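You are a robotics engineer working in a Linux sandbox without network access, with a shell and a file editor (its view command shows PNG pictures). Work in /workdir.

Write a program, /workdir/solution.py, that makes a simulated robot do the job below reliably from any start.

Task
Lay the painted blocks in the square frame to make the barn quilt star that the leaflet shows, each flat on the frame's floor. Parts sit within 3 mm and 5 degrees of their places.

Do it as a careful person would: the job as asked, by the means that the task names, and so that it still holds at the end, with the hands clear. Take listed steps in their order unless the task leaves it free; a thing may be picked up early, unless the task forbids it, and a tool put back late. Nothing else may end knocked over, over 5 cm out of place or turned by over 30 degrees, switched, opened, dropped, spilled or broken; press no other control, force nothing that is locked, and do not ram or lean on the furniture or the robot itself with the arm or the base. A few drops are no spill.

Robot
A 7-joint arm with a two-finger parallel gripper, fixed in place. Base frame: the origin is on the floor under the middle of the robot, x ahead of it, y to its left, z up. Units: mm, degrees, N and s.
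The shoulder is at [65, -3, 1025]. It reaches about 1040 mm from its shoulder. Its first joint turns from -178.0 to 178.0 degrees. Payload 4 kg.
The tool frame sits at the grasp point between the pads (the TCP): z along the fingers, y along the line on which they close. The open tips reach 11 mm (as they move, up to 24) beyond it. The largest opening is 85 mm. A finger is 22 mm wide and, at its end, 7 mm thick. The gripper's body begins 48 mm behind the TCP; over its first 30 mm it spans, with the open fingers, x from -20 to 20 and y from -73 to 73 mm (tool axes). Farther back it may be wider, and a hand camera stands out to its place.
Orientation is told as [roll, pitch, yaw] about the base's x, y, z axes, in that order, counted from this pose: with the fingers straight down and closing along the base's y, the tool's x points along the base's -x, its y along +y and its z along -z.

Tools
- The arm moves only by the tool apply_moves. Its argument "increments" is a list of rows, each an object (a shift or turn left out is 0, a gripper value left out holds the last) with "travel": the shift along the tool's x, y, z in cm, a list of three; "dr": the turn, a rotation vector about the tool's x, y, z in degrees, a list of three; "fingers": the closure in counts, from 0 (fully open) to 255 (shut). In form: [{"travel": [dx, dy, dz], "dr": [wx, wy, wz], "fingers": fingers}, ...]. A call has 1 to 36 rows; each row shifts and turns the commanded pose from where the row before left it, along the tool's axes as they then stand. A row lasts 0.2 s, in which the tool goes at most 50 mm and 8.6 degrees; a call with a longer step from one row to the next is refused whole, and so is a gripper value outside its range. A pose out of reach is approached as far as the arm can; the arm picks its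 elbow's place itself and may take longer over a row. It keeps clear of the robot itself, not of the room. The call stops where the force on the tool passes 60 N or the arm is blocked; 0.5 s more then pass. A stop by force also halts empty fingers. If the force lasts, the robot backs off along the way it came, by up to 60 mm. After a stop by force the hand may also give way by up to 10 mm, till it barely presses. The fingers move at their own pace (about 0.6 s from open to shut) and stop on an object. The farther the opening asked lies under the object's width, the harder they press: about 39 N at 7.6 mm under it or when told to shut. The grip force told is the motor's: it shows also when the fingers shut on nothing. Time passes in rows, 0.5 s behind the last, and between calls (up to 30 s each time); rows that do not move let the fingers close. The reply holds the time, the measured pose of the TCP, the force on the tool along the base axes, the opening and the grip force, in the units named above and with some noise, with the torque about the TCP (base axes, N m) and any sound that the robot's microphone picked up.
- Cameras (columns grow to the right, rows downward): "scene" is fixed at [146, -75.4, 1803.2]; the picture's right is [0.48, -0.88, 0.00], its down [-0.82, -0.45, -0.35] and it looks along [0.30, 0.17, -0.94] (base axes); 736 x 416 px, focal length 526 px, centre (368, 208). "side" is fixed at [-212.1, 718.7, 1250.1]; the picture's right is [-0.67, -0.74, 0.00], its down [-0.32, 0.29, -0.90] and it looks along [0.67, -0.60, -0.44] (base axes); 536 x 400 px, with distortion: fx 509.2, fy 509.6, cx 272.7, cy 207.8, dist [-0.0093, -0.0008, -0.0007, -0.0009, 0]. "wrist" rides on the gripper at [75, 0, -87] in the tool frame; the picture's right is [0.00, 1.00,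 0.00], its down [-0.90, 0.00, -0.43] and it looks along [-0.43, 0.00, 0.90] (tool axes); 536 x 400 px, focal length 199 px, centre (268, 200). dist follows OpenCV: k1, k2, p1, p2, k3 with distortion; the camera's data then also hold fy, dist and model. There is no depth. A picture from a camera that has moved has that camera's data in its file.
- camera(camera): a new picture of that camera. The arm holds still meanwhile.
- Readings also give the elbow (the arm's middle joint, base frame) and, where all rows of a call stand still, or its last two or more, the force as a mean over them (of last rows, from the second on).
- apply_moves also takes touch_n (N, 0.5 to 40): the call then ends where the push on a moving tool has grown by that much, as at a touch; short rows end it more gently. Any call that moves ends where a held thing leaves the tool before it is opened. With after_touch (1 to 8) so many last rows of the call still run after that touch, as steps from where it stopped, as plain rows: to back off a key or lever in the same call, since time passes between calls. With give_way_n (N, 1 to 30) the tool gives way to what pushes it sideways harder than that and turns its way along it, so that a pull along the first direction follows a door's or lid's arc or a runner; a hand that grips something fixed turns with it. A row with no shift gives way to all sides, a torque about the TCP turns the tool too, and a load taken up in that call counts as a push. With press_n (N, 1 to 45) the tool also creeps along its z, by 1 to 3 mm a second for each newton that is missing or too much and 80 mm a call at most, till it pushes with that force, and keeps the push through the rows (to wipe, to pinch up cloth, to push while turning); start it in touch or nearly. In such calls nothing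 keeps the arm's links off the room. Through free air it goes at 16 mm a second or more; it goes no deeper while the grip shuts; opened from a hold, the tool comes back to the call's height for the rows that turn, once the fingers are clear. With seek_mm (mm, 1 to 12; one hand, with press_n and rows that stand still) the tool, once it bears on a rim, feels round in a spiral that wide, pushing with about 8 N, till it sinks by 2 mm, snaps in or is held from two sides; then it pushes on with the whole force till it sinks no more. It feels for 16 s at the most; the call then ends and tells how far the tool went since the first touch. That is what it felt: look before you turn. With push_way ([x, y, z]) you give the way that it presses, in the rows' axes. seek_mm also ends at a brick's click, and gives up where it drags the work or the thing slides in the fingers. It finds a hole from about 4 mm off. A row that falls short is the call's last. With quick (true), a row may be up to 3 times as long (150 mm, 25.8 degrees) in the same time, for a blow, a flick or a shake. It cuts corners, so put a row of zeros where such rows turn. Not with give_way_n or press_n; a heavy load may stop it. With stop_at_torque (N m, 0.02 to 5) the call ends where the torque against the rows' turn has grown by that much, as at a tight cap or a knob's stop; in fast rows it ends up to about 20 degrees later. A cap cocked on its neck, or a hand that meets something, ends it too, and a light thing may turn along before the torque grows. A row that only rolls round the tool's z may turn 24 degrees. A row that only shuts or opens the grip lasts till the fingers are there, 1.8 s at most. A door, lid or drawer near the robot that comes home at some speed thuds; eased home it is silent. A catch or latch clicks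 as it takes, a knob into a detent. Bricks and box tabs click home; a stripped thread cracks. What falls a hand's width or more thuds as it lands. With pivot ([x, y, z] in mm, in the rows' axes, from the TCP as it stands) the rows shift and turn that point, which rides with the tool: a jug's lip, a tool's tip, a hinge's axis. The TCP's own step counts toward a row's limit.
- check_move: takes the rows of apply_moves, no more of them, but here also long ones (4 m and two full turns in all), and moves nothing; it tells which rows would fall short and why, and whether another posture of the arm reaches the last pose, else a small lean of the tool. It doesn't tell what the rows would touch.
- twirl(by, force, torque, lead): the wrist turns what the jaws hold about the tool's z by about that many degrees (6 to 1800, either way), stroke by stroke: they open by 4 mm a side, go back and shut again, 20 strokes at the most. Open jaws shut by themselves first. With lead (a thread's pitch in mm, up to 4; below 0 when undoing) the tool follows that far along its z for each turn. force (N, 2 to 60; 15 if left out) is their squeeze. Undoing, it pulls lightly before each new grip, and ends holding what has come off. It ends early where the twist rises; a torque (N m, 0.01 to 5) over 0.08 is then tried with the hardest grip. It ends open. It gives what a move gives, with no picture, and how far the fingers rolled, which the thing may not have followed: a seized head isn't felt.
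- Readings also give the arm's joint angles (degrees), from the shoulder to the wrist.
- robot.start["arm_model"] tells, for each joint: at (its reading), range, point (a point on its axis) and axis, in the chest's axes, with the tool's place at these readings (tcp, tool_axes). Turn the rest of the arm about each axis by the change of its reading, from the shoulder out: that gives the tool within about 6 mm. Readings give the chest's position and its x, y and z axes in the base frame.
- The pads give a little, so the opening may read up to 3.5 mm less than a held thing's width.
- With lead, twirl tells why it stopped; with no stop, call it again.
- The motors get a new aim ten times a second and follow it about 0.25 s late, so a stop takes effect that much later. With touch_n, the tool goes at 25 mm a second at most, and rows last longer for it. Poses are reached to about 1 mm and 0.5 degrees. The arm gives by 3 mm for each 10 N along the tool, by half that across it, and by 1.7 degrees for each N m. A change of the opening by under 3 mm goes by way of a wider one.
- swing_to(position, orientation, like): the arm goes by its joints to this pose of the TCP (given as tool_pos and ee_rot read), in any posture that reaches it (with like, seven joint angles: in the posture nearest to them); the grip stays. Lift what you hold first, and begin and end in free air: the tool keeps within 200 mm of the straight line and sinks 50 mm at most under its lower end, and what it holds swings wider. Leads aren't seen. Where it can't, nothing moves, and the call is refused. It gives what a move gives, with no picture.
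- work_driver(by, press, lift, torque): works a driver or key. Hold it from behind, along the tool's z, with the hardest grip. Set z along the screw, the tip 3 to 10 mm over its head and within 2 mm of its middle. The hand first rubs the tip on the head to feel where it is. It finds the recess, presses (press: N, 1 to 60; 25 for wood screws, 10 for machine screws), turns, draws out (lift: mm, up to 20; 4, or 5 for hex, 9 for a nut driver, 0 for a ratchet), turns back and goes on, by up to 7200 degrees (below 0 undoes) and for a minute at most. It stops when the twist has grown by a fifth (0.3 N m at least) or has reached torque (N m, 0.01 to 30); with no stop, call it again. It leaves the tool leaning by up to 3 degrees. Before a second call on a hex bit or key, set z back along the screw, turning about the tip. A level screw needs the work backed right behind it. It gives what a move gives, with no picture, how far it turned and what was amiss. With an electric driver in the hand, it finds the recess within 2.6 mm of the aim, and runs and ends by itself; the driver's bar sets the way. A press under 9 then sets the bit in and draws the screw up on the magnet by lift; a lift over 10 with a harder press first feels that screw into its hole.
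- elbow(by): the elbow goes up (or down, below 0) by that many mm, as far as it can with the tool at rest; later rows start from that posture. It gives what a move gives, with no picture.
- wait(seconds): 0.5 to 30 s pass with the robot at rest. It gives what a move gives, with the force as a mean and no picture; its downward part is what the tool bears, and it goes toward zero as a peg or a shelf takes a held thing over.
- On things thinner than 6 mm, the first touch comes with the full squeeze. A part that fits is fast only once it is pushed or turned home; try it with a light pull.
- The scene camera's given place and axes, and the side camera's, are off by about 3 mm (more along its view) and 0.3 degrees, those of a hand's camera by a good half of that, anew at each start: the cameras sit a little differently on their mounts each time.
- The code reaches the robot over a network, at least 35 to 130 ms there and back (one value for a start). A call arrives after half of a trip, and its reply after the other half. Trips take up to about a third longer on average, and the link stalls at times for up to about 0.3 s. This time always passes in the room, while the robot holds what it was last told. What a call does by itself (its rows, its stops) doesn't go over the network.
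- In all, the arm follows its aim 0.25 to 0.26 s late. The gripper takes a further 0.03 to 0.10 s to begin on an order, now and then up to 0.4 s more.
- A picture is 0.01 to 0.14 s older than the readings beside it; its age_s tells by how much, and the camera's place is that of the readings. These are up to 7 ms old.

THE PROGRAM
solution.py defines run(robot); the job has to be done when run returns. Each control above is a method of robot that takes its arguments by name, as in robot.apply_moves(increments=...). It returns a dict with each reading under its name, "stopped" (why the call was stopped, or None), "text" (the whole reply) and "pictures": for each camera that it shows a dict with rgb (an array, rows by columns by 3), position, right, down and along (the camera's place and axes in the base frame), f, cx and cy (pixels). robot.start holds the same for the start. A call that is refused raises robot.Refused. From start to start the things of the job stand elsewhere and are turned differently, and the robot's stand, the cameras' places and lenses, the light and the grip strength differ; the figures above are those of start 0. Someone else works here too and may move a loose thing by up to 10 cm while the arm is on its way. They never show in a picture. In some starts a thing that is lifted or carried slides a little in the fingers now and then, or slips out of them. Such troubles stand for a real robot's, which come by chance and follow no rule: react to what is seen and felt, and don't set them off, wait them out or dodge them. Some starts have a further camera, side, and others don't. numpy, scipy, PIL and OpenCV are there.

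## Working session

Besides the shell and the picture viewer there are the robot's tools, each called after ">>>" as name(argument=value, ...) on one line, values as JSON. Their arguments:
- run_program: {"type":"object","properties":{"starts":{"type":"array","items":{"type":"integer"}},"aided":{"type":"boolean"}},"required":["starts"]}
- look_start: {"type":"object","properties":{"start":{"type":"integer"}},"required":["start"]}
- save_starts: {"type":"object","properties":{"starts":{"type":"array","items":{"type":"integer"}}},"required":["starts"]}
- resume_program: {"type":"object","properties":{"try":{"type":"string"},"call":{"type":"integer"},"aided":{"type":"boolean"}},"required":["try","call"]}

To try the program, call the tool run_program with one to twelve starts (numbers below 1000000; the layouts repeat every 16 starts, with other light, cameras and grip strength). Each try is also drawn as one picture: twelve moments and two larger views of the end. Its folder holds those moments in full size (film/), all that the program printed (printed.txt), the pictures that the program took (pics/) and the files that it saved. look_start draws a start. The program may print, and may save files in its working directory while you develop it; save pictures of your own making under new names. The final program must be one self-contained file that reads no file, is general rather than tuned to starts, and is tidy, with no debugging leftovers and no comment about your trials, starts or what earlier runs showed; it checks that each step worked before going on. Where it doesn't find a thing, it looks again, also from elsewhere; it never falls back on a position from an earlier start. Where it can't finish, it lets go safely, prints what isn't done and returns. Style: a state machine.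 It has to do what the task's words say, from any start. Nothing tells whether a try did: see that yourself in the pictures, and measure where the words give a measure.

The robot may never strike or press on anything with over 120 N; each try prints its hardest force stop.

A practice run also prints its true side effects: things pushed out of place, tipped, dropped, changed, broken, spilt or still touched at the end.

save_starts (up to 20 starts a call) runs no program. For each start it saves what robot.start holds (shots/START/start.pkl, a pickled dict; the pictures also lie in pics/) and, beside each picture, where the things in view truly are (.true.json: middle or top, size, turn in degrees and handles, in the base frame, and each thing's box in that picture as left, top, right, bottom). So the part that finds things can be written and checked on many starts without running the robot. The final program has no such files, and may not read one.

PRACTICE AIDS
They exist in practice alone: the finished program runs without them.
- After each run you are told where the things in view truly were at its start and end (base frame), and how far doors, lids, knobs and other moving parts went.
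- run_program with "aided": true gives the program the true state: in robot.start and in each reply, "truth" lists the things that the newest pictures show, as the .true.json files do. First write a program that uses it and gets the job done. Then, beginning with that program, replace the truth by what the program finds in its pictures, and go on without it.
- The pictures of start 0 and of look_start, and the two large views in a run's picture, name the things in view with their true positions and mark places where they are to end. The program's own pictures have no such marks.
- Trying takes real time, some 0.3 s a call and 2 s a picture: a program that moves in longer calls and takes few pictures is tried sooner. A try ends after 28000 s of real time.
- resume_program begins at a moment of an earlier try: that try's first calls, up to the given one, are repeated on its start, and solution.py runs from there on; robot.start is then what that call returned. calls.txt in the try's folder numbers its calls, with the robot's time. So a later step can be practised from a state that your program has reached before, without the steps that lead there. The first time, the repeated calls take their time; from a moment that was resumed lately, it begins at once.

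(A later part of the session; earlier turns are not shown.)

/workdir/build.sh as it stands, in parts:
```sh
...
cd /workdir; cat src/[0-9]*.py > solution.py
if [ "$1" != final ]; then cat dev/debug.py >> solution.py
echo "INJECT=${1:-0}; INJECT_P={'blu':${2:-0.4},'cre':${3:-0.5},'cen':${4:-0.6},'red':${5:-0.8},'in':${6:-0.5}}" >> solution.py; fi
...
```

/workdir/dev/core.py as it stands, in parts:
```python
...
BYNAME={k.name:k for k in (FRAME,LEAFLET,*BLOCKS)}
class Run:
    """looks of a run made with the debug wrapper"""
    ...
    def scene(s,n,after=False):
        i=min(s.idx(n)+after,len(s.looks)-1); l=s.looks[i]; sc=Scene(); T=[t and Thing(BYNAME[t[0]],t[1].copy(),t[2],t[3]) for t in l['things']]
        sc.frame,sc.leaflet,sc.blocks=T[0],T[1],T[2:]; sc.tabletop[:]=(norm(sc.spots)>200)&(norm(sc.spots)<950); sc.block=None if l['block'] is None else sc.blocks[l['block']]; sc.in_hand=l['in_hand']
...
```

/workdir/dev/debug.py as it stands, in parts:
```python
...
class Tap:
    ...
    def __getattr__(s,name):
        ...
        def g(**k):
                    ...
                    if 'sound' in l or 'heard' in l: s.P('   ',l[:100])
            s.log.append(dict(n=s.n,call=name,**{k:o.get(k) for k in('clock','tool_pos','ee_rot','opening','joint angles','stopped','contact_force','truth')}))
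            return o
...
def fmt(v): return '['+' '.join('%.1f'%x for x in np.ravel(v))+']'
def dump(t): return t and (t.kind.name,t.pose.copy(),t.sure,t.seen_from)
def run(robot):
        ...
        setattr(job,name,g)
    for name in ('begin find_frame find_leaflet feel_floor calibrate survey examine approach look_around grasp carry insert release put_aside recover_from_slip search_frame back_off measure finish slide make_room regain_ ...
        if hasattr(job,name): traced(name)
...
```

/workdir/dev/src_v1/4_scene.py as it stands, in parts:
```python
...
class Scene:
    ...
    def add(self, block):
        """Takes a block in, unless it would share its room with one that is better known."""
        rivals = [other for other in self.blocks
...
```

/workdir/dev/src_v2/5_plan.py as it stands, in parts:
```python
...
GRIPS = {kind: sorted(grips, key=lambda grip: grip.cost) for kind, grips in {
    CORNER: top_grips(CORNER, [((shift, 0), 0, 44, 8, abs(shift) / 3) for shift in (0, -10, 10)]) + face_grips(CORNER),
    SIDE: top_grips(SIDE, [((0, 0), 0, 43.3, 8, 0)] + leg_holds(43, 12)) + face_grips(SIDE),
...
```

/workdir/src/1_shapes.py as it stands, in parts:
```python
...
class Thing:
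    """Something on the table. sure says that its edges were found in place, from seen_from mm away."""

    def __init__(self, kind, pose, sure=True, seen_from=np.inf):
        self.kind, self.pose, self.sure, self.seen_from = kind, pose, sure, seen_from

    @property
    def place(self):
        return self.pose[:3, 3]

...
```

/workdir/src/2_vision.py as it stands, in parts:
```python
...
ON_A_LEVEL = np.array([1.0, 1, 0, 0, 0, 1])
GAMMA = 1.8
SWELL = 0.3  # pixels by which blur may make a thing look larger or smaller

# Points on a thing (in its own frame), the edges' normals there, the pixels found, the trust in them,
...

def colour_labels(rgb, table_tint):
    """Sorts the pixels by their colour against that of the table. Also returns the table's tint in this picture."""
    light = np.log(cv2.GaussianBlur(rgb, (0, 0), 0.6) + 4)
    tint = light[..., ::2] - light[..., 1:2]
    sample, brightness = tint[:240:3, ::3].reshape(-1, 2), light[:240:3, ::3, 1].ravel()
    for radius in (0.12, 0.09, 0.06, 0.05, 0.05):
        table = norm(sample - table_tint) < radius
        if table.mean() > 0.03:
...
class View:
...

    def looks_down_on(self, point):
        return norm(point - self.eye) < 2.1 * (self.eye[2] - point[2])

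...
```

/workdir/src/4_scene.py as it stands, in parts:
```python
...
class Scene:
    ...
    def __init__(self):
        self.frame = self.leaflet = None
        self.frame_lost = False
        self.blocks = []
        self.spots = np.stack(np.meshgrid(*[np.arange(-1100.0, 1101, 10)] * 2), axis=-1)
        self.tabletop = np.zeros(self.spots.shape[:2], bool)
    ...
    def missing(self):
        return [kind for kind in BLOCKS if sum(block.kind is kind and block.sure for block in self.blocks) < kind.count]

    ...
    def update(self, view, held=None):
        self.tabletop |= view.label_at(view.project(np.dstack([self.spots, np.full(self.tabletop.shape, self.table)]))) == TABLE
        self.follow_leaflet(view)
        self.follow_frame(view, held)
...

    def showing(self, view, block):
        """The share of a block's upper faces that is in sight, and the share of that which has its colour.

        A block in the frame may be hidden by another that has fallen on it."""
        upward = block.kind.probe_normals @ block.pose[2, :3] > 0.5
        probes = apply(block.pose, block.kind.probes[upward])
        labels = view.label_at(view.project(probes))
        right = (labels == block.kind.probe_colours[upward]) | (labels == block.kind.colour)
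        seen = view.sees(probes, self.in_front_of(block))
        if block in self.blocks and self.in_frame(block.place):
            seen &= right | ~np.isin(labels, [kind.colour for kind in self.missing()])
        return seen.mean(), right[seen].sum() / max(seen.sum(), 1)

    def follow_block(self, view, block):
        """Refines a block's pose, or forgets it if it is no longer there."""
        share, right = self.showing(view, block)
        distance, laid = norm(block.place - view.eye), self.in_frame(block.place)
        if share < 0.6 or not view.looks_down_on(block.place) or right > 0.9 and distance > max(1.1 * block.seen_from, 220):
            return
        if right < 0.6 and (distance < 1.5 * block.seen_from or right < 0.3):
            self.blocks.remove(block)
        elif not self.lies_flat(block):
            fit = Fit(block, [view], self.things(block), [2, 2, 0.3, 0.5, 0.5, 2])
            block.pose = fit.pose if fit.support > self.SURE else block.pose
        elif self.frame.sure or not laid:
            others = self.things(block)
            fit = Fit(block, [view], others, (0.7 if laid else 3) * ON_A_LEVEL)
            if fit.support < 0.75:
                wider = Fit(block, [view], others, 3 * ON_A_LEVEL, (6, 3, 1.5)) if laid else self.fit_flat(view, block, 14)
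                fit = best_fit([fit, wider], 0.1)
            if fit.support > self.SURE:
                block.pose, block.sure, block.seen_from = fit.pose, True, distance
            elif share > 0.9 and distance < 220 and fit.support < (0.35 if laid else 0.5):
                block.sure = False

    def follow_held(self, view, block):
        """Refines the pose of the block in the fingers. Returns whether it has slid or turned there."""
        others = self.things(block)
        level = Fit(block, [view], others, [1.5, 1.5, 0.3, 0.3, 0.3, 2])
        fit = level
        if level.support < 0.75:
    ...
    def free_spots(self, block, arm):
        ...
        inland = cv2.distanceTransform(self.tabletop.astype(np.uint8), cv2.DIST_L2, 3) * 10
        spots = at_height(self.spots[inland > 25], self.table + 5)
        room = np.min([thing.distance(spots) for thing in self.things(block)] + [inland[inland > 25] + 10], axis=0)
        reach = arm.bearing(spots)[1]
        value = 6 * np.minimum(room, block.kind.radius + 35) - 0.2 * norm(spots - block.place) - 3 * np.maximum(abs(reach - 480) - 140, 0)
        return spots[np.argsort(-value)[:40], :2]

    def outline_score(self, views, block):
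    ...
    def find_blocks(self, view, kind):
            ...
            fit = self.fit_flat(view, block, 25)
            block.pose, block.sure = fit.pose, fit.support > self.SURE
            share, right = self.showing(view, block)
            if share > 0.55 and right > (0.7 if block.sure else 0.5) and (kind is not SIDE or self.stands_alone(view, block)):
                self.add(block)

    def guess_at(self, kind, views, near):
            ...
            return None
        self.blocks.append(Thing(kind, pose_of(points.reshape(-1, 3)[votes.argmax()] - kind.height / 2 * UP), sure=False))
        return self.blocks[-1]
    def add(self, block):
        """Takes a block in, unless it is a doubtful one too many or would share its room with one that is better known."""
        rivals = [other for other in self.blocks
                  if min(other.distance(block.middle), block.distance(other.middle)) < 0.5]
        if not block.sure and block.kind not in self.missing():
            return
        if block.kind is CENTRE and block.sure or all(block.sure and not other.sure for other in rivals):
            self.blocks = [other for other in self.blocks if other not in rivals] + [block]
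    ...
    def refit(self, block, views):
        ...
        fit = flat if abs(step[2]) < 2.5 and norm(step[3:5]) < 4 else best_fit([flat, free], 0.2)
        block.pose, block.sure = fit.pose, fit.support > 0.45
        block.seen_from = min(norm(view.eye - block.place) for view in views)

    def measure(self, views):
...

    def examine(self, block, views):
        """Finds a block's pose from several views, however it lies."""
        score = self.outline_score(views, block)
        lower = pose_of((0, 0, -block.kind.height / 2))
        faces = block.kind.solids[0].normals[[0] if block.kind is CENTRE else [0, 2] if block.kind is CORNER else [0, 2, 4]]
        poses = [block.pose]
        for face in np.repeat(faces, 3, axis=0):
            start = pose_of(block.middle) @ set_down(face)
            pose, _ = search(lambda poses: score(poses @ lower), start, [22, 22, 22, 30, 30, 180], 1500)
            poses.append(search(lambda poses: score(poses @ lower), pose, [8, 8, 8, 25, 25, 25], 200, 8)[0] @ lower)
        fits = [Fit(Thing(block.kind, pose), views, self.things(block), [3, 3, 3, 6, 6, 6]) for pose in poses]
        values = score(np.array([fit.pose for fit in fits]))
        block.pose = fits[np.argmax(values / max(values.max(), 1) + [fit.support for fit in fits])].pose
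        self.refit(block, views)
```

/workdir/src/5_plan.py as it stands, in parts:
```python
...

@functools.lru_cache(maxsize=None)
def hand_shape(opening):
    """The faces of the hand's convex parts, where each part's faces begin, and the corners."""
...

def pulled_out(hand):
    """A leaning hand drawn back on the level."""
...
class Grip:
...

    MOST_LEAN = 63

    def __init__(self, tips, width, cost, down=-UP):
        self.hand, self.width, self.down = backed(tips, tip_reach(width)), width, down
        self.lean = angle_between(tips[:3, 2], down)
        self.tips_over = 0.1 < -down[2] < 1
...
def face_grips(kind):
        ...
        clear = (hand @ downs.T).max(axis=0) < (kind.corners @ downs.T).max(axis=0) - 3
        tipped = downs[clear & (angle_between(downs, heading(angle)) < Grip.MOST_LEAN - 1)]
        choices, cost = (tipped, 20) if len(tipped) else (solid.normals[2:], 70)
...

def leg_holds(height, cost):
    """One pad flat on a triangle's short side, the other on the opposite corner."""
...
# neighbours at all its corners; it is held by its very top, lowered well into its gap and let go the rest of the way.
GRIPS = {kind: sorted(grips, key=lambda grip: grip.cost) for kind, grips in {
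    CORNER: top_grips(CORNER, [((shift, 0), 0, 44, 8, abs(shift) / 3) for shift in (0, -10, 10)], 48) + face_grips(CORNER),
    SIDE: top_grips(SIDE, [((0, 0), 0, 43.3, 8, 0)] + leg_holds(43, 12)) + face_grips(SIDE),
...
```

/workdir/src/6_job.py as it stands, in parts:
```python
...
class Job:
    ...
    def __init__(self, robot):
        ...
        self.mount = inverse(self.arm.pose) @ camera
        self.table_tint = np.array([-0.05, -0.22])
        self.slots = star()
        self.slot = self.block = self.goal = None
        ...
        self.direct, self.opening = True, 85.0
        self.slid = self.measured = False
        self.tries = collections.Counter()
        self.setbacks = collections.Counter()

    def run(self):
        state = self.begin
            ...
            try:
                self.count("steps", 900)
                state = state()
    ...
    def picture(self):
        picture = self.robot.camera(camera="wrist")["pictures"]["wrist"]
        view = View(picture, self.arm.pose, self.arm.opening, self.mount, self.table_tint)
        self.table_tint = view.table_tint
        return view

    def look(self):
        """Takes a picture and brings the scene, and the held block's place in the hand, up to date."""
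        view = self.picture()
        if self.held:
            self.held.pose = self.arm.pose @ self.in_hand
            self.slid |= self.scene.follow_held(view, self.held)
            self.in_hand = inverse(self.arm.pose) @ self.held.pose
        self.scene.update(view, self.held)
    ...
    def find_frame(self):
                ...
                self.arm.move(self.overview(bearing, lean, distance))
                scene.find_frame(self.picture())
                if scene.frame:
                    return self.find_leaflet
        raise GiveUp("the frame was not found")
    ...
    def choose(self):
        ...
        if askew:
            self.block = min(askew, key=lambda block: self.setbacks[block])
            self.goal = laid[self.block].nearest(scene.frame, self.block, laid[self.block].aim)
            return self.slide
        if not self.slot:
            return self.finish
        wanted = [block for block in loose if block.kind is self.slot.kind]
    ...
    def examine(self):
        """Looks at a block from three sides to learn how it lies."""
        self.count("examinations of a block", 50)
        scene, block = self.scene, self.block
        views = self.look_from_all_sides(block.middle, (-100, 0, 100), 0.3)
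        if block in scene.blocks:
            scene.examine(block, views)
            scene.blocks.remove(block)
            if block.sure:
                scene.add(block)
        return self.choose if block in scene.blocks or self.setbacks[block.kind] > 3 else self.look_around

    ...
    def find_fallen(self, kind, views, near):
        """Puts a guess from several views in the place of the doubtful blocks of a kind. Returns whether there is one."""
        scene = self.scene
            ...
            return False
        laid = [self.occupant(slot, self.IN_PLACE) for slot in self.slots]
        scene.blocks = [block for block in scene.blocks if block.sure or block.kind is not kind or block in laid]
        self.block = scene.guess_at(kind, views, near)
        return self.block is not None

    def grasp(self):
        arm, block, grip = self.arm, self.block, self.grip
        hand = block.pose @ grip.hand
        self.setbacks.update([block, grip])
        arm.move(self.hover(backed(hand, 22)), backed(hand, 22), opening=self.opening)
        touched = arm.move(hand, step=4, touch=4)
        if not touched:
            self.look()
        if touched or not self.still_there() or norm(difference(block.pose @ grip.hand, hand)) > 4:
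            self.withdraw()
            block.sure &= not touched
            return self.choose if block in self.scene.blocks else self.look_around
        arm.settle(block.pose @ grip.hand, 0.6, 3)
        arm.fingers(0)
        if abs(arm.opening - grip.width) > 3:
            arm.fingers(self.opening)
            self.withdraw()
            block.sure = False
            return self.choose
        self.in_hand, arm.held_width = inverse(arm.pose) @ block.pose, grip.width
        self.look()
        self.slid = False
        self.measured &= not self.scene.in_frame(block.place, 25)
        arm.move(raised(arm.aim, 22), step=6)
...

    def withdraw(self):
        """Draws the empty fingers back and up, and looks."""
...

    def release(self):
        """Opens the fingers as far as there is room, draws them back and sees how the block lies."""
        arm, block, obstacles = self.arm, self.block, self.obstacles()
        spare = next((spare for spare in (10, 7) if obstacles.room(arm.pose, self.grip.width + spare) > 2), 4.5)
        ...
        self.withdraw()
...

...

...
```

View /workdir/v/b.png

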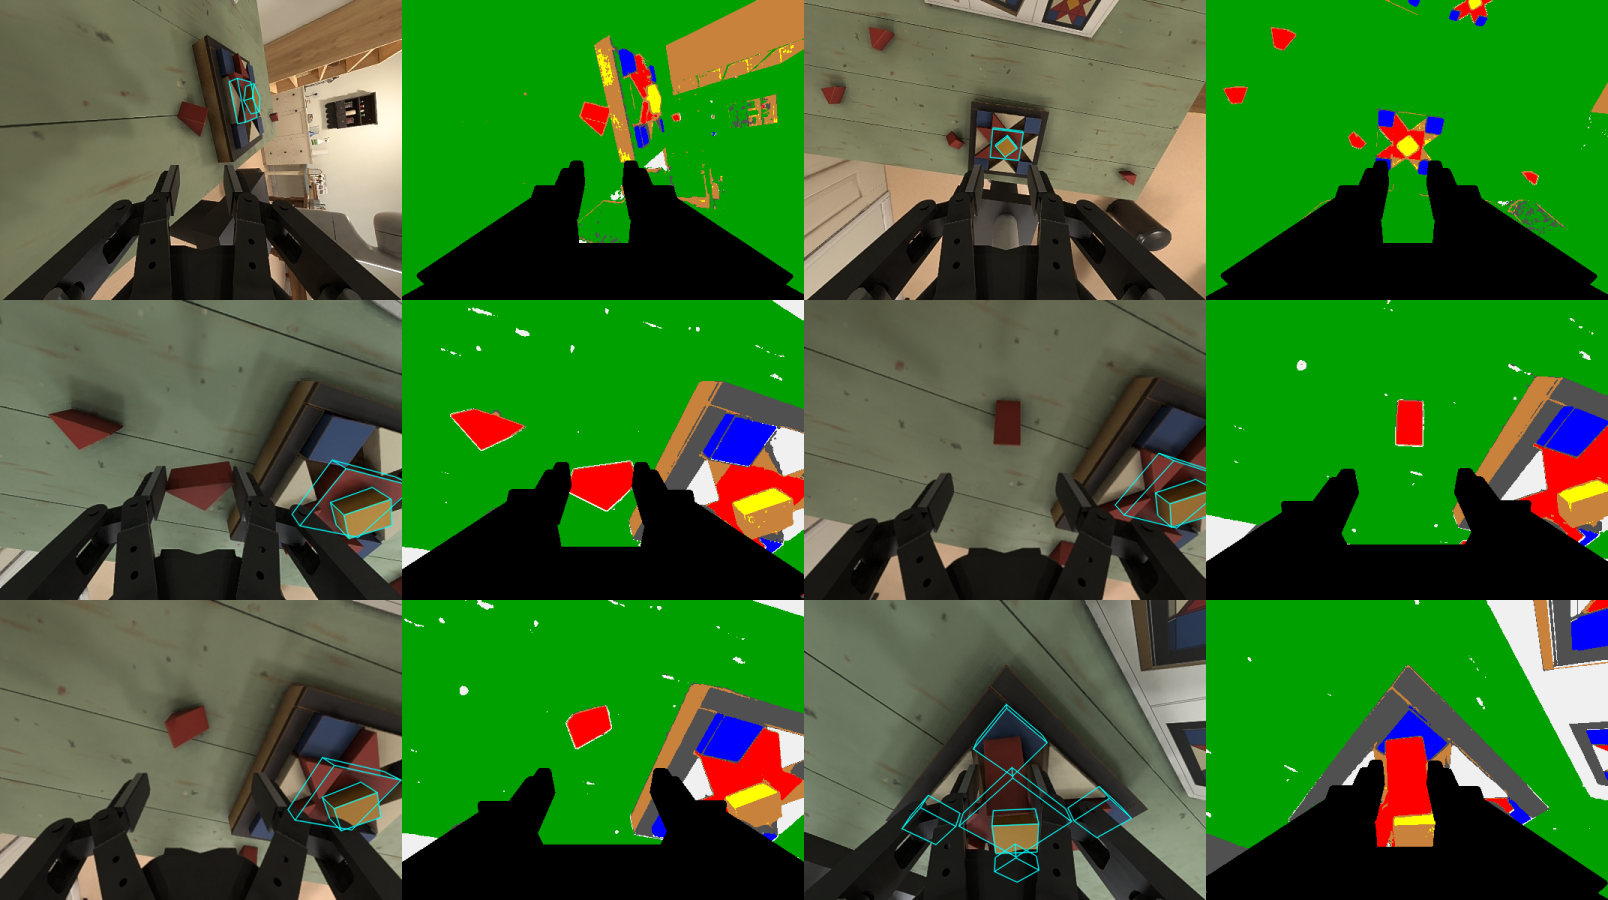

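```bash
cd /workdir/dev; python - <<'E'
from core import *
R=Run('016_start107')
print([n for n in R.ns if 570<n<616 or 928<n<950])
def crop(R,n,p,s=2.5,w=60):
    v=R.view(n); c=v.project(np.array(p,float)); im=np.clip((v.rgb/255)**0.7*300,0,255).astype(np.uint8)
    M=np.float32([[s,0,s*(w-c[0])],[0,s,s*(w-c[1])]]); im=cv2.warpAffine(im,M,(int(2*w*s),)*2,flags=cv2.INTER_CUBIC); cv2.putText(im,str(n),(5,20),0,.7,(255,255,0),2); return im
ims=[crop(R,n,(485,17,800)) for n in (582,586,590,592,594)]+[crop(R,n,(497,15,800)) for n in (609,611,613,615,618)]+[crop(R,n,(578,25,800)) for n in (936,940,942,944,946)]
sheet(ims,5)
print([(t['centre'],t['tilt']) for t in R.looks[R.idx(946)]['truth'] if 'red' in t['name'] and t['centre'][2]>784])
for r in ('015_start7','015_start12','016_start107','016_start120'):
    T=np.array([l['tint'] for l in Run(r).looks]); print(r,T[3],np.percentile(T,[0,2,50,98,100],axis=0).T.round(2).tolist())
E
```

```text
[574, 576, 578, 580, 582, 584, 586, 588, 590, 592, 594, 596, 599, 607, 609, 611, 613, 615, 932, 934, 936, 938, 940, 942, 944, 946, 948]
[([574.0, 35.0, 796.0], 90)]
015_start7 [-0.06 -0.21] [[-0.07, -0.07, -0.06, -0.06, -0.06], [-0.22, -0.22, -0.21, -0.19, -0.19]]
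015_start12 [-0.08 -0.2 ] [[-0.09, -0.09, -0.09, -0.08, -0.08], [-0.21, -0.21, -0.2, -0.19, -0.18]]
016_start107 [-0.09 -0.2 ] [[-0.1, -0.1, -0.1, -0.09, -0.09], [-0.23, -0.22, -0.2, -0.19, -0.18]]
016_start120 [-0.03 -0.24] [[-0.04, -0.03, -0.03, -0.02, -0.02], [-0.26, -0.25, -0.23, -0.22, -0.2]]
```

View /workdir/v/b.png

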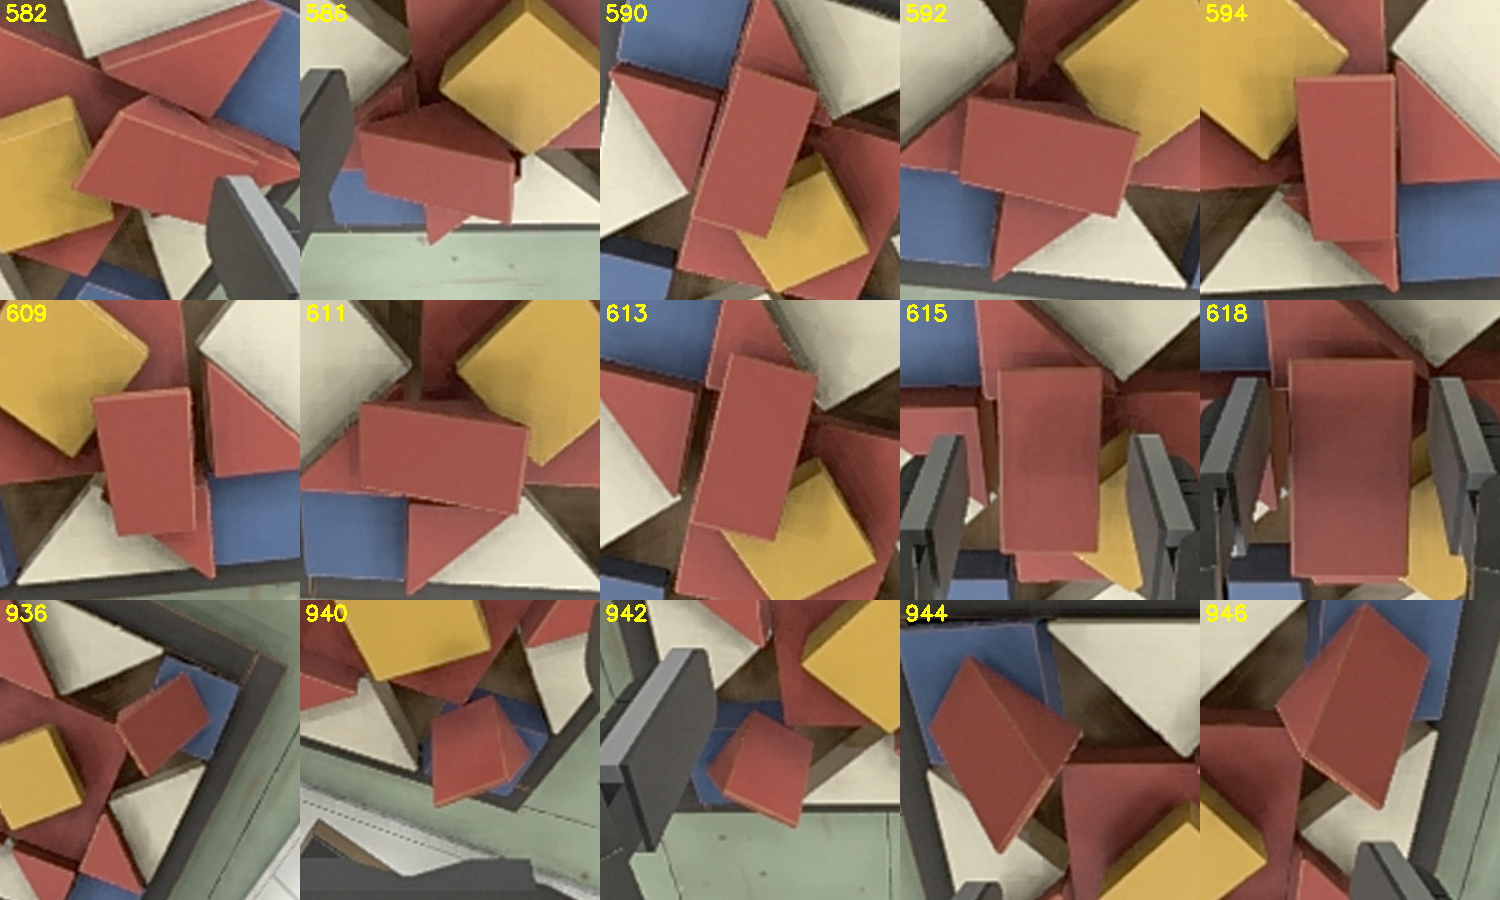

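```bash
cd /workdir; python - <<'E'
import sys; sys.path.insert(0,'dev')
from ed import sub
# ---------------- shapes
f='src/1_shapes.py'
sub(f,'''    """Something on the table. sure says that its edges were found in place, from seen_from mm away."""

    def __init__(self, kind, pose, sure=True, seen_from=np.inf):
        self.kind, self.pose, self.sure, self.seen_from = kind, pose, sure, seen_from
''','''    """Something on the table.

    known says that it is more than a guess; sure that its edges were last found in place, from seen_from mm away."""

    def __init__(self, kind, pose, seen_from=np.inf):
        self.kind, self.pose, self.seen_from = kind, pose, seen_from
        self.known = self.sure = False
''')
# ---------------- vision
f='src/2_vision.py'
sub(f,'''def colour_labels(rgb, table_tint):
    """Sorts the pixels by their colour against that of the table. Also returns the table's tint in this picture."""''',
'''def colour_labels(rgb, table_tint):
    """Sorts the pixels by their colour against that of the table. Also returns the table's tint in this picture.

    Without a table_tint to go by, it is sought among the pale greens."""''')
sub(f,'''    for radius in (0.12, 0.09, 0.06, 0.05, 0.05):
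''','''    radii = (0.05, 0.05)
    if table_tint is None:
        table_tint, radii = PALE_GREEN, (0.12, 0.09, 0.06, 0.05, 0.05)
    for radius in radii:
''')
sub(f,"GAMMA = 1.8\n","GAMMA = 1.8\nPALE_GREEN = np.array([-0.05, -0.22])  # the logarithms of red and of blue over green\n")
# ---------------- scene
f='src/4_scene.py'
s=open(f).read()
a=s.index("    def showing(self, view, block):"); b=s.index("    def follow_held(")
s=s[:a]+'''    def showing(self, view, block):
        """The share of a block's upper faces that is in sight, and the shares of that in its colour and in the ground's."""
        upward = block.kind.probe_normals @ block.pose[2, :3] > 0.5
        probes, colours = apply(block.pose, block.kind.probes[upward]), block.kind.probe_colours[upward]
        labels = view.label_at(view.project(probes))
        right = (labels == colours) | (labels == block.kind.colour) | (colours == YELLOW) & (labels == WOOD)
        bare = ~right & np.isin(labels, (TABLE, WOOD))
        seen = view.sees(probes, self.in_front_of(block))
        return seen.mean(), right[seen].sum() / max(seen.sum(), 1), bare[seen].sum() / max(seen.sum(), 1)

    def follow_block(self, view, block):
        """Refines a block's pose, or forgets it if it is no longer there. One in the frame may merely be covered."""
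        share, right, bare = self.showing(view, block)
        distance, inside = norm(block.place - view.eye), self.in_frame(block.place)
        if share < 0.6 or not view.looks_down_on(block.place):
            return
        if right > 0.9 and distance > max(1.1 * block.seen_from, 220):
            return
        if right < 0.6 and (distance < 1.5 * block.seen_from or right < 0.3):
            block.sure = False
            if bare > 0.4 or not (inside and block.known):
                self.blocks.remove(block)
        elif (block.known or self.untouched) and (self.frame.sure or not inside):
            fit = self.fit_again(view, block)
            if fit.support > self.SURE:
                block.pose, block.seen_from = fit.pose, distance
                block.known = block.sure = True
            elif share > 0.9 and distance < 220 and fit.support < (0.35 if inside else 0.5):
                block.sure = False

    def fit_again(self, view, block):
        """Fits a block in one view, close to where it was."""
        others, inside = self.things(block), self.in_frame(block.place)
        if not self.lies_flat(block):
            return Fit(block, [view], others, [1, 1, 0.3, 0.5, 0.5, 2])
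        fit = Fit(block, [view], others, (0.7 if inside else 3) * ON_A_LEVEL)
        if fit.support > 0.75:
            return fit
        wider = Fit(block, [view], others, 3 * ON_A_LEVEL, (6, 3, 1.5)) if inside else self.fit_flat(view, block, 14)
        return best_fit([fit, wider], 0.1)

'''+s[b:]
s=s.replace('''        self.frame_lost = False
        self.blocks = []''','''        self.frame_lost = False
        self.untouched = True  # till the first block is lifted, all lie flat, so that one view tells a block's pose
        self.blocks = []''')
s=s.replace("sum(block.kind is kind and block.sure for block","sum(block.kind is kind and block.known for block")
s=s.replace('''            block.pose, block.sure = fit.pose, fit.support > self.SURE
            share, right = self.showing(view, block)
            if share > 0.55 and right > (0.7 if block.sure else 0.5) and (kind is not SIDE or self.stands_alone(view, block)):
                self.add(block)
''','''            block.pose, fits = fit.pose, fit.support > self.SURE
            block.known = block.sure = fits and self.untouched
            share, right, _ = self.showing(view, block)
            likely = share > 0.55 and (right > 0.7 if fits else right > 0.5 and kind in self.missing())
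            if likely and (kind is not SIDE or self.stands_alone(view, block)):
                self.add(block)
''')
s=s.replace('''        """Takes a block in, unless it is a doubtful one too many or would share its room with one that is better known."""''',
'''        """Takes a block in, unless it would share its room with one that is better known."""''')
s=s.replace('''        if not block.sure and block.kind not in self.missing():
            return
''','')
s=s.replace("- kind.height / 2 * UP), sure=False))","- kind.height / 2 * UP)))")
s=s.replace('''        block.pose, block.sure = fit.pose, fit.support > 0.45
''','''        block.pose, block.sure = fit.pose, fit.support > 0.45
        block.known |= block.sure
''')
s=s.replace('''        self.tabletop |= view.label_at(view.project(np.dstack([self.spots, np.full(self.tabletop.shape, self.table)]))) == TABLE
''','''        spots = np.dstack([self.spots, np.full(self.tabletop.shape, self.table)])
        self.tabletop |= (view.label_at(view.project(spots)) == TABLE) & view.looks_down_on(spots)
''')
s=s.replace('''        spots = at_height(self.spots[inland > 25], self.table + 5)
        room = np.min([thing.distance(spots) for thing in self.things(block)] + [inland[inland > 25] + 10], axis=0)
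        reach = arm.bearing(spots)[1]
        value = 6 * np.minimum(room, block.kind.radius + 35) - 0.2 * norm(spots - block.place) - 3 * np.maximum(abs(reach - 480) - 140, 0)
        return spots[np.argsort(-value)[:40], :2]
''','''        chosen = (inland > 25) & (self.spots % 20 == 0).all(axis=-1)
        spots = at_height(self.spots[chosen], self.table + 5)
        room = np.min([thing.distance(spots) for thing in self.things(block)] + [inland[chosen] + 10], axis=0)
        awkward = np.maximum(abs(arm.bearing(spots)[1] - 500) - 120, 0)
        value = 6 * np.minimum(room, block.kind.radius + 40) - 0.2 * norm(spots - block.place) - 3 * awkward
        order = np.argsort(-value)
        return spots[order[room[order] > block.kind.radius + 6][:150], :2]
''')
a=s.index("    def examine(self, block, views):")
s=s[:a]+'''    def examine(self, block, views):
        """Finds a block's pose from several views, however it lies, or forgets it."""
        self.blocks = [other for other in self.blocks if other is not block
                       and (other.known or other.kind is not block.kind or norm(other.middle - block.middle) > 55)]
        score = self.outline_score(views, block)
        lower = pose_of((0, 0, -block.kind.height / 2))
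        faces = block.kind.solids[0].normals[{CENTRE: [0], CORNER: [0, 2]}.get(block.kind, [0, 2, 4])]
        poses = [block.pose]
        for face in np.repeat(faces, 5, axis=0):
            start = pose_of(block.middle) @ set_down(face)
            pose, _ = search(lambda poses: score(poses @ lower), start, [22, 22, 22, 30, 30, 180], 1500)
            poses.append(search(lambda poses: score(poses @ lower), pose, [8, 8, 8, 25, 25, 25], 200, 8)[0] @ lower)
        fits = [Fit(Thing(block.kind, pose), views, self.things(), [3, 3, 3, 6, 6, 6], (4, 3, 2, 1.5)) for pose in poses]
        values = score(np.array([fit.pose for fit in fits]))
        block.pose = fits[np.argmax(values / max(values.max(), 1) + [2 * fit.support for fit in fits])].pose
        self.refit(block, views)
        if block.sure:
            self.add(block)
'''
open(f,'w').write(s)
sub('src/2_vision.py','''    def looks_down_on(self, point):
        return norm(point - self.eye) < 2.1 * (self.eye[2] - point[2])''','''    def looks_down_on(self, points):
        return norm(points - self.eye) < 2.1 * (self.eye[2] - points[..., 2])''')

# ---------------- plan
f='src/5_plan.py'
s=open(f).read()
a=s.index("def pulled_out(hand):"); b=s.index("def leg_holds")
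s=s[:a]+'''def rolled_upright(hand):
    """Poses that stand a leaning, open hand upright about its lower fingertip, which backs away a little meanwhile."""
    tip = min(apply(hand, [[0, side * OPENINGS[-1] / 2, TIP_REACH[-1]] for side in (-1, 1)]), key=lambda tip: tip[2])
    turn, away = difference(set_down(hand[:3, 2]), np.eye(4))[3:], hand[:3, 2] * [-12, -12, 0]
    return [pose_of(tip + share * away, tilt=share * turn) @ pose_of(-tip) @ hand for share in (0.25, 0.5, 0.75, 1)]


@functools.lru_cache(maxsize=None)
def tipped_downs(kind):
    """Directions in a block's frame such that, with one of them pointing down, it sinks flat when it is let go."""
    downs = at_height(over_outline(kind.outline, 1.5, 5), 0) - kind.solids[0].middle
    downs /= norm(downs)[:, None]
    return downs[angle_between(downs, -UP) < 36]


def ways_down(kind, hand, width):
    """How a block can be set on the table with the hand at this pose in its frame, the best way first.

    Each way is a cost, the direction in the block's frame that points down and whether the block is then tipped.
    One that is held by its two faces is tipped so far that it sinks flat, or else set on a side again."""
    def sticks_out(downs, opening):
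        return (apply(hand, hand_shape(round(opening))[2]) @ downs.T).max(axis=0) - (kind.corners @ downs.T).max(axis=0)

    def best(downs, costs, tipped):
        lean = angle_between(downs, hand[:3, 2])
        costs = np.where((lean < MOST_LEAN) & (sticks_out(downs, width + 10) < -1), costs + lean / 2, np.inf)
        return costs.min(), downs[costs.argmin()], tipped

    ways = [best(-UP[None], 0, False), best(kind.solids[0].normals[2:], 75, False)]
    if abs(hand[2, 1]) > 0.8:
        downs = tipped_downs(kind)
        ways.append(best(downs, 20 + 2 * np.maximum(sticks_out(downs, OPENINGS[-1]) + 2, 0), True))
    return sorted((way for way in ways if way[0] < np.inf), key=lambda way: way[0])


class Grip:
    """A pose of the hand in a block's frame, the width between the pads and a cost for choosing it."""

    def __init__(self, kind, tips, width, cost):
        self.hand, self.width = backed(tips, tip_reach(width)), width
        self.lean = lean_of(tips)
        self.cost = cost + min((way[0] for way in ways_down(kind, self.hand, width)), default=np.inf)


def top_grips(kind, holds):
    """Every way to make the holds (spot, yaw, width, depth, cost) from above: from either side, upright or leaning."""
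    grips = []
    for (spot, yaw, width, depth, cost), turn, side, lean in itertools.product(holds, kind.turns[:2], (0, 180), range(-72, 73, 8)):
        slope = abs(np.sin(np.radians(lean)))
        tips = turn @ hand_pose([*spot, kind.height - depth + 3 * slope], yaw + side) @ pose_of(tilt=(0, lean, 0))
        grips.append(Grip(kind, backed(tips, -7 * slope ** 3), width, cost))
    return grips


def face_grips(kind):
    """Grips on the two flat faces of a block that lies on its side."""
    solid, grips = kind.solids[0], []
    for angle, short, aside, side in itertools.product(range(0, 360, 15), (4, 12), (0, -8, 8), (-90, 90)):
        tips = pose_of(solid.middle, angle) @ pose_of((-short, aside, 0), tilt=(0, 90, 0)) @ pose_of(yaw=side)
        if solid.distance(apply(tips, [[-4, 0, -6], [4, 0, -6]])).max() < 0:
            grips.append(Grip(kind, tips, kind.height, (short + abs(aside)) / 3))
    return grips


'''+s[b:]
s=s.replace("for shift in (0, -10, 10)], 48) + face_grips(CORNER)","for shift in (0, -10, 10)]) + face_grips(CORNER)")
s=s.replace("GRIPS = {kind: sorted(grips, key=lambda grip: grip.cost) for kind","GRIPS = {kind: sorted((grip for grip in grips if grip.cost < np.inf), key=lambda grip: grip.cost) for kind")
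s=s.replace("@functools.lru_cache(maxsize=None)\ndef hand_shape","MOST_LEAN = 63\n\n\n@functools.lru_cache(maxsize=None)\ndef hand_shape")
open(f,'w').write(s)

# ---------------- job
f='src/6_job.py'
sub(f,"Grip.MOST_LEAN","MOST_LEAN")
sub(f,"        self.table_tint = np.array([-0.05, -0.22])\n","        self.table_tint = None\n")
sub(f,'''        view = View(picture, self.arm.pose, self.arm.opening, self.mount, self.table_tint)
        self.table_tint = view.table_tint
        return view
''','''        return View(picture, self.arm.pose, self.arm.opening, self.mount, self.table_tint)
''')
sub(f,'''                scene.find_frame(self.picture())
                if scene.frame:
''','''                view = self.picture()
                scene.find_frame(view)
                if scene.frame:
                    self.table_tint = view.table_tint
''')
sub(f,"        self.slid = self.measured = False\n","        self.slid = self.tipped = self.measured = False\n")
sub(f,'self.count("steps", 900)','self.count("steps", 2000)')
sub(f,'''            self.block = min(askew, key=lambda block: self.setbacks[block])
            self.goal = laid[self.block].nearest(scene.frame, self.block, laid[self.block].aim)
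            return self.slide
''','''            self.block = min(askew, key=lambda block: self.setbacks[block])
            self.slot = laid[self.block]
            self.goal = self.slot.nearest(scene.frame, self.block, self.slot.aim)
            return self.slide if self.setbacks[self.block] < 3 else self.choose_among([self.block])
''')
sub(f,'''        """Looks at a block from three sides to learn how it lies."""
        self.count("examinations of a block", 50)
        scene, block = self.scene, self.block
        views = self.look_from_all_sides(block.middle, (-100, 0, 100), 0.3)
        if block in scene.blocks:
            scene.examine(block, views)
            scene.blocks.remove(block)
            if block.sure:
                scene.add(block)
''','''        """Looks at a block from four sides to learn how it lies."""
        self.count("examinations of a block", 120)
        scene, block = self.scene, self.block
        scene.examine(block, self.look_from_all_sides(block.middle, (-135, -45, 45, 135), 0.6))
''')
sub(f,'''        laid = [self.occupant(slot, self.IN_PLACE) for slot in self.slots]
        scene.blocks = [block for block in scene.blocks if block.sure or block.kind is not kind or block in laid]
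''','''        scene.blocks = [block for block in scene.blocks if block.known or block.kind is not kind]
''')
sub(f,"Puts a guess from several views in the place of the doubtful blocks of a kind.","Puts a guess from several views in the place of the other guesses of a kind.")
s=open(f).read()
a=s.index("    def grasp(self):"); b=s.index("        self.in_hand, arm.held_width = inverse(arm.pose) @ block.pose")
s=s[:a]+'''    def grasp(self):
        """Takes the block. The fingers first close only to a little under its width, so that they cannot shoot it away."""
        arm, block, grip = self.arm, self.block, self.grip
        hand = block.pose @ grip.hand
        self.setbacks.update([block, grip])
        arm.move(self.hover(backed(hand, 22)), backed(hand, 22), opening=self.opening)
        if arm.move(hand, step=4, touch=4):
            return self.miss
        self.look()
        if not self.still_there() or norm(difference(block.pose @ grip.hand, hand)) > 4:
            self.withdraw()
            return self.choose if block in self.scene.blocks else self.look_around
        arm.settle(block.pose @ grip.hand, 0.6, 3)
        self.scene.untouched = False
        for opening in (grip.width - 5, 0):
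            arm.fingers(opening)
            if abs(arm.opening - grip.width) > 3:
                arm.fingers(self.opening)
                return self.miss
'''+s[b:]
s=s.replace('''    def withdraw(self):''','''    def miss(self):
        """Gives up a grasp that did not feel as it should."""
        self.block.known = self.block.sure = self.measured = False
        self.withdraw()
        return self.examine

    def withdraw(self):''')
a=s.index("    def release(self):"); b=s.index("    # ---- troubles and the end")
s=s[:a]+'''    def release(self):
        """Opens the fingers as far as there is room, draws them back and sees how the block lies."""
        arm, scene, block, obstacles = self.arm, self.scene, self.block, self.obstacles()
        spare = next((spare for spare in (10, 7) if obstacles.room(arm.pose, self.grip.width + spare) > 2), 4.5)
        pose = arm.pose @ self.in_hand
        block.pose, block.known, block.sure = scene.flattened(pose), pose[2, 2] > 0.95 and not self.tipped, False
        if scene.in_frame(block.place):
            self.setbacks.clear()
        self.in_hand, arm.held_width = None, 0.0
        if self.tipped:
            arm.move(self.clear_to_open(arm.aim), step=2)
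            arm.fingers(85)
            arm.move(*rolled_upright(arm.aim))
        else:
            arm.fingers(self.grip.width + spare)
        self.withdraw()
        if not block.known:
            return self.examine
        return self.choose if block in scene.blocks else self.look_around

    def clear_to_open(self, hand):
        """The pose raised so far that the fingers can open wide without meeting the table."""
        return raised(hand, max(0.0, self.scene.table + 2 - lowest_point(hand, 85)))

    def resting_place(self):
        """A free place on the table for the held block, from which it can be laid, and whether it is tipped there."""
        arm, scene, block, obstacles = self.arm, self.scene, self.block, self.obstacles()
        next_grips = [(grip.cost + self.laying_cost(grip, obstacles), grip) for grip in GRIPS[block.kind]
                      if block.kind is self.slot.kind and grip.lean < 1]

        def cost(pose):
            hands, opening = [self.holding(pose)], self.grip.width + 10
            if tipped:
                hands, opening = [self.clear_to_open(hands[0]), *rolled_upright(self.clear_to_open(hands[0]))[1::2]], 85
            effort = max(map(self.reach_cost, hands)) + abs(arm.twist(hands[0]) - arm.twist(arm.aim)) / 90
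            room = min(obstacles.room(hand, opening) for hand in hands) if effort < np.inf else 0
            if room < 1:
                return np.inf
            afterwards = min([60] + [price + self.reach_cost(scene.flattened(pose) @ grip.hand) for price, grip in next_grips])
            return effort + 3 * (Obstacles.PLENTY - room) + afterwards

        for _, down, tipped in ways_down(block.kind, inverse(self.in_hand), self.grip.width):
            height = scene.table + (block.kind.corners @ down).max()
            for spot in scene.free_spots(block, arm):
                pose = min((pose_of([*spot, height], yaw) @ set_down(down) for yaw in range(0, 360, 15)), key=cost)
                if cost(pose) < np.inf:
                    return pose, tipped
        raise GiveUp("no free place on the table")

    def put_aside(self):
        """Sets the held block down on a free part of the table."""
        self.count("blocks set aside", 80)
        arm, block = self.arm, self.block
        pose, self.tipped = self.resting_place()
        self.travel(self.hover(self.holding(pose)))
        self.look()
        if self.obstacles().top_near(pose[:3, 3], block.kind.radius + 3) > self.scene.table:
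            return self.put_aside
        arm.move(self.hover(self.holding(pose)), self.holding(raised(pose, 12)), step=12)
        arm.move(self.holding(raised(pose, -8)), step=1.5, touch=self.TOUCH)
        return self.release

'''+s[b:]
s=s.replace("        self.slid = False\n        self.measured &=","        self.slid = self.tipped = False\n        self.measured &=")
a=s.index("    def make_room(self):"); b=s.index("    def recover_from_slip(self):")
s=s[:a]+'''    def make_room(self):
        """Frees a block that the fingers cannot get round: lifts a neighbour away, or slides it toward the open."""
        scene, block = self.scene, self.block
        bottom = apply(block.pose, block.kind.corners)[:, 2].min()
        if bottom < scene.flattened(block.pose)[2, 3] + 12 or self.setbacks[block] > 2:
            for self.block in sorted(neighbours(scene, block, block.pose), key=lambda other: other.distance(block.middle)):
                if self.block.sure and self.plan(False) < np.inf:
                    return self.approach
        obstacles = Obstacles(scene, block)
        points = np.vstack([obstacles.points, obstacles.leaflet])
        points = points[points[:, 2] > bottom + 3] - block.middle
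        way = max((20 * heading(angle) for angle in range(0, 360, 30)), key=lambda way: norm((points - way)[:, :2]).min())
        self.block, self.goal = block, nudged(block.pose, [*way, 0, 0, 0])
        return self.slide

'''+s[b:]
s=s.replace("        block.pose = block.pose @ shift\n","        block.known = block.sure = scene.lies_flat(block)\n        block.pose = block.pose @ shift\n")
s=s.replace("        arm, block, obstacles = self.arm, self.block, Obstacles(self.scene, self.block)\n        self.setbacks[block] += 1","        arm, scene, block, obstacles = self.arm, self.scene, self.block, Obstacles(self.scene, self.block)\n        self.setbacks[block] += 1")
s=s.replace('''        self.measured = False
        self.withdraw()
        return self.choose

    def make_room''','''        self.measured = False
        self.withdraw()
        return self.choose if block.known and block in scene.blocks else self.examine

    def make_room''')
s=s.replace('"tries to slide a block into place", 40','"tries to slide a block into place", 60')
open(f,'w').write(s)
f='dev/debug.py'
sub(f,"t.pose.copy(),t.sure,t.seen_from)","t.pose.copy(),t.sure,t.seen_from,t.known)")
sub(f,"'stopped','contact_force','truth')","'stopped','contact_force','truth','gripper_force')")
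sub(f,"recover_from_slip search_frame","recover_from_slip miss search_frame")
sub('dev/core.py',"T=[t and Thing(BYNAME[t[0]],t[1].copy(),t[2],t[3]) for t in l['things']]","T=[t and mk(t) for t in l['things']]; sc.untouched=False")
sub('dev/core.py',"class Run:","def mk(t):\n    b=Thing(BYNAME[t[0]],t[1].copy(),t[3]); b.sure=t[2]; b.known=t[4] if len(t)>4 else t[2]; return b\nclass Run:")
E
./build.sh; cd dev; python - <<'E'
import time; t=time.time()
from core import *
print(time.time()-t)
for k in BLOCKS:
    print(k.name,len(GRIPS[k]),sum(g.lean<20 for g in GRIPS[k]))
k=POINT
G=[g for g in GRIPS[k] if g.hand[2,1]>0.9]
for g in sorted(G,key=lambda g:(round(np.degrees(np.arctan2(g.hand[1,2],g.hand[0,2]))),g.cost)):
    a=np.degrees(np.arctan2(g.hand[1,2],g.hand[0,2])); c,d,ti=ways_down(k,g.hand,g.width)[0]
    if abs(a)<=90.1: print(' a%.0f c%.0f L%.0f T%.0f u%.0f'%(a,g.cost,angle_between(d,g.hand[:3,2]),angle_between(d,-UP),np.degrees(np.arctan2(d[1],d[0]))),end=' |')
E
```

```text
1959 solution.py
2.186833381652832
blue square 516 60
cream triangle 288 30
centre block 76 20
red triangle 268 60
 a-90 c76 L0 T90 u-90 | a-75 c84 L15 T90 u-90 | a-60 c70 L61 T34 u-30 | a-60 c72 L61 T34 u-30 | a-60 c79 L61 T34 u-30 | a-45 c65 L57 T34 u-30 | a-45 c65 L57 T34 u-30 | a-45 c70 L57 T34 u-30 | a-30 c61 L56 T34 u-30 | a-30 c63 L57 T35 u-12 | a-30 c64 L56 T34 u-30 | a-15 c54 L55 T35 u-12 | a-15 c59 L55 T35 u-12 | a-15 c61 L55 T35 u-12 | a0 c61 L56 T35 u-12 | a15 c57 L55 T35 u12 | a15 c63 L55 T35 u12 | a30 c68 L57 T35 u12 | a30 c68 L57 T35 u12 | a45 c68 L61 T35 u12 | a45 c73 L61 T35 u12 | a45 c75 L61 T35 u12 | a60 c86 L15 T90 u45 | a75 c75 L54 T36 u82 | a90 c70 L54 T36 u90 | a90 c73 L54 T36 u82 | a90 c73 L54 T36 u98 |
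```

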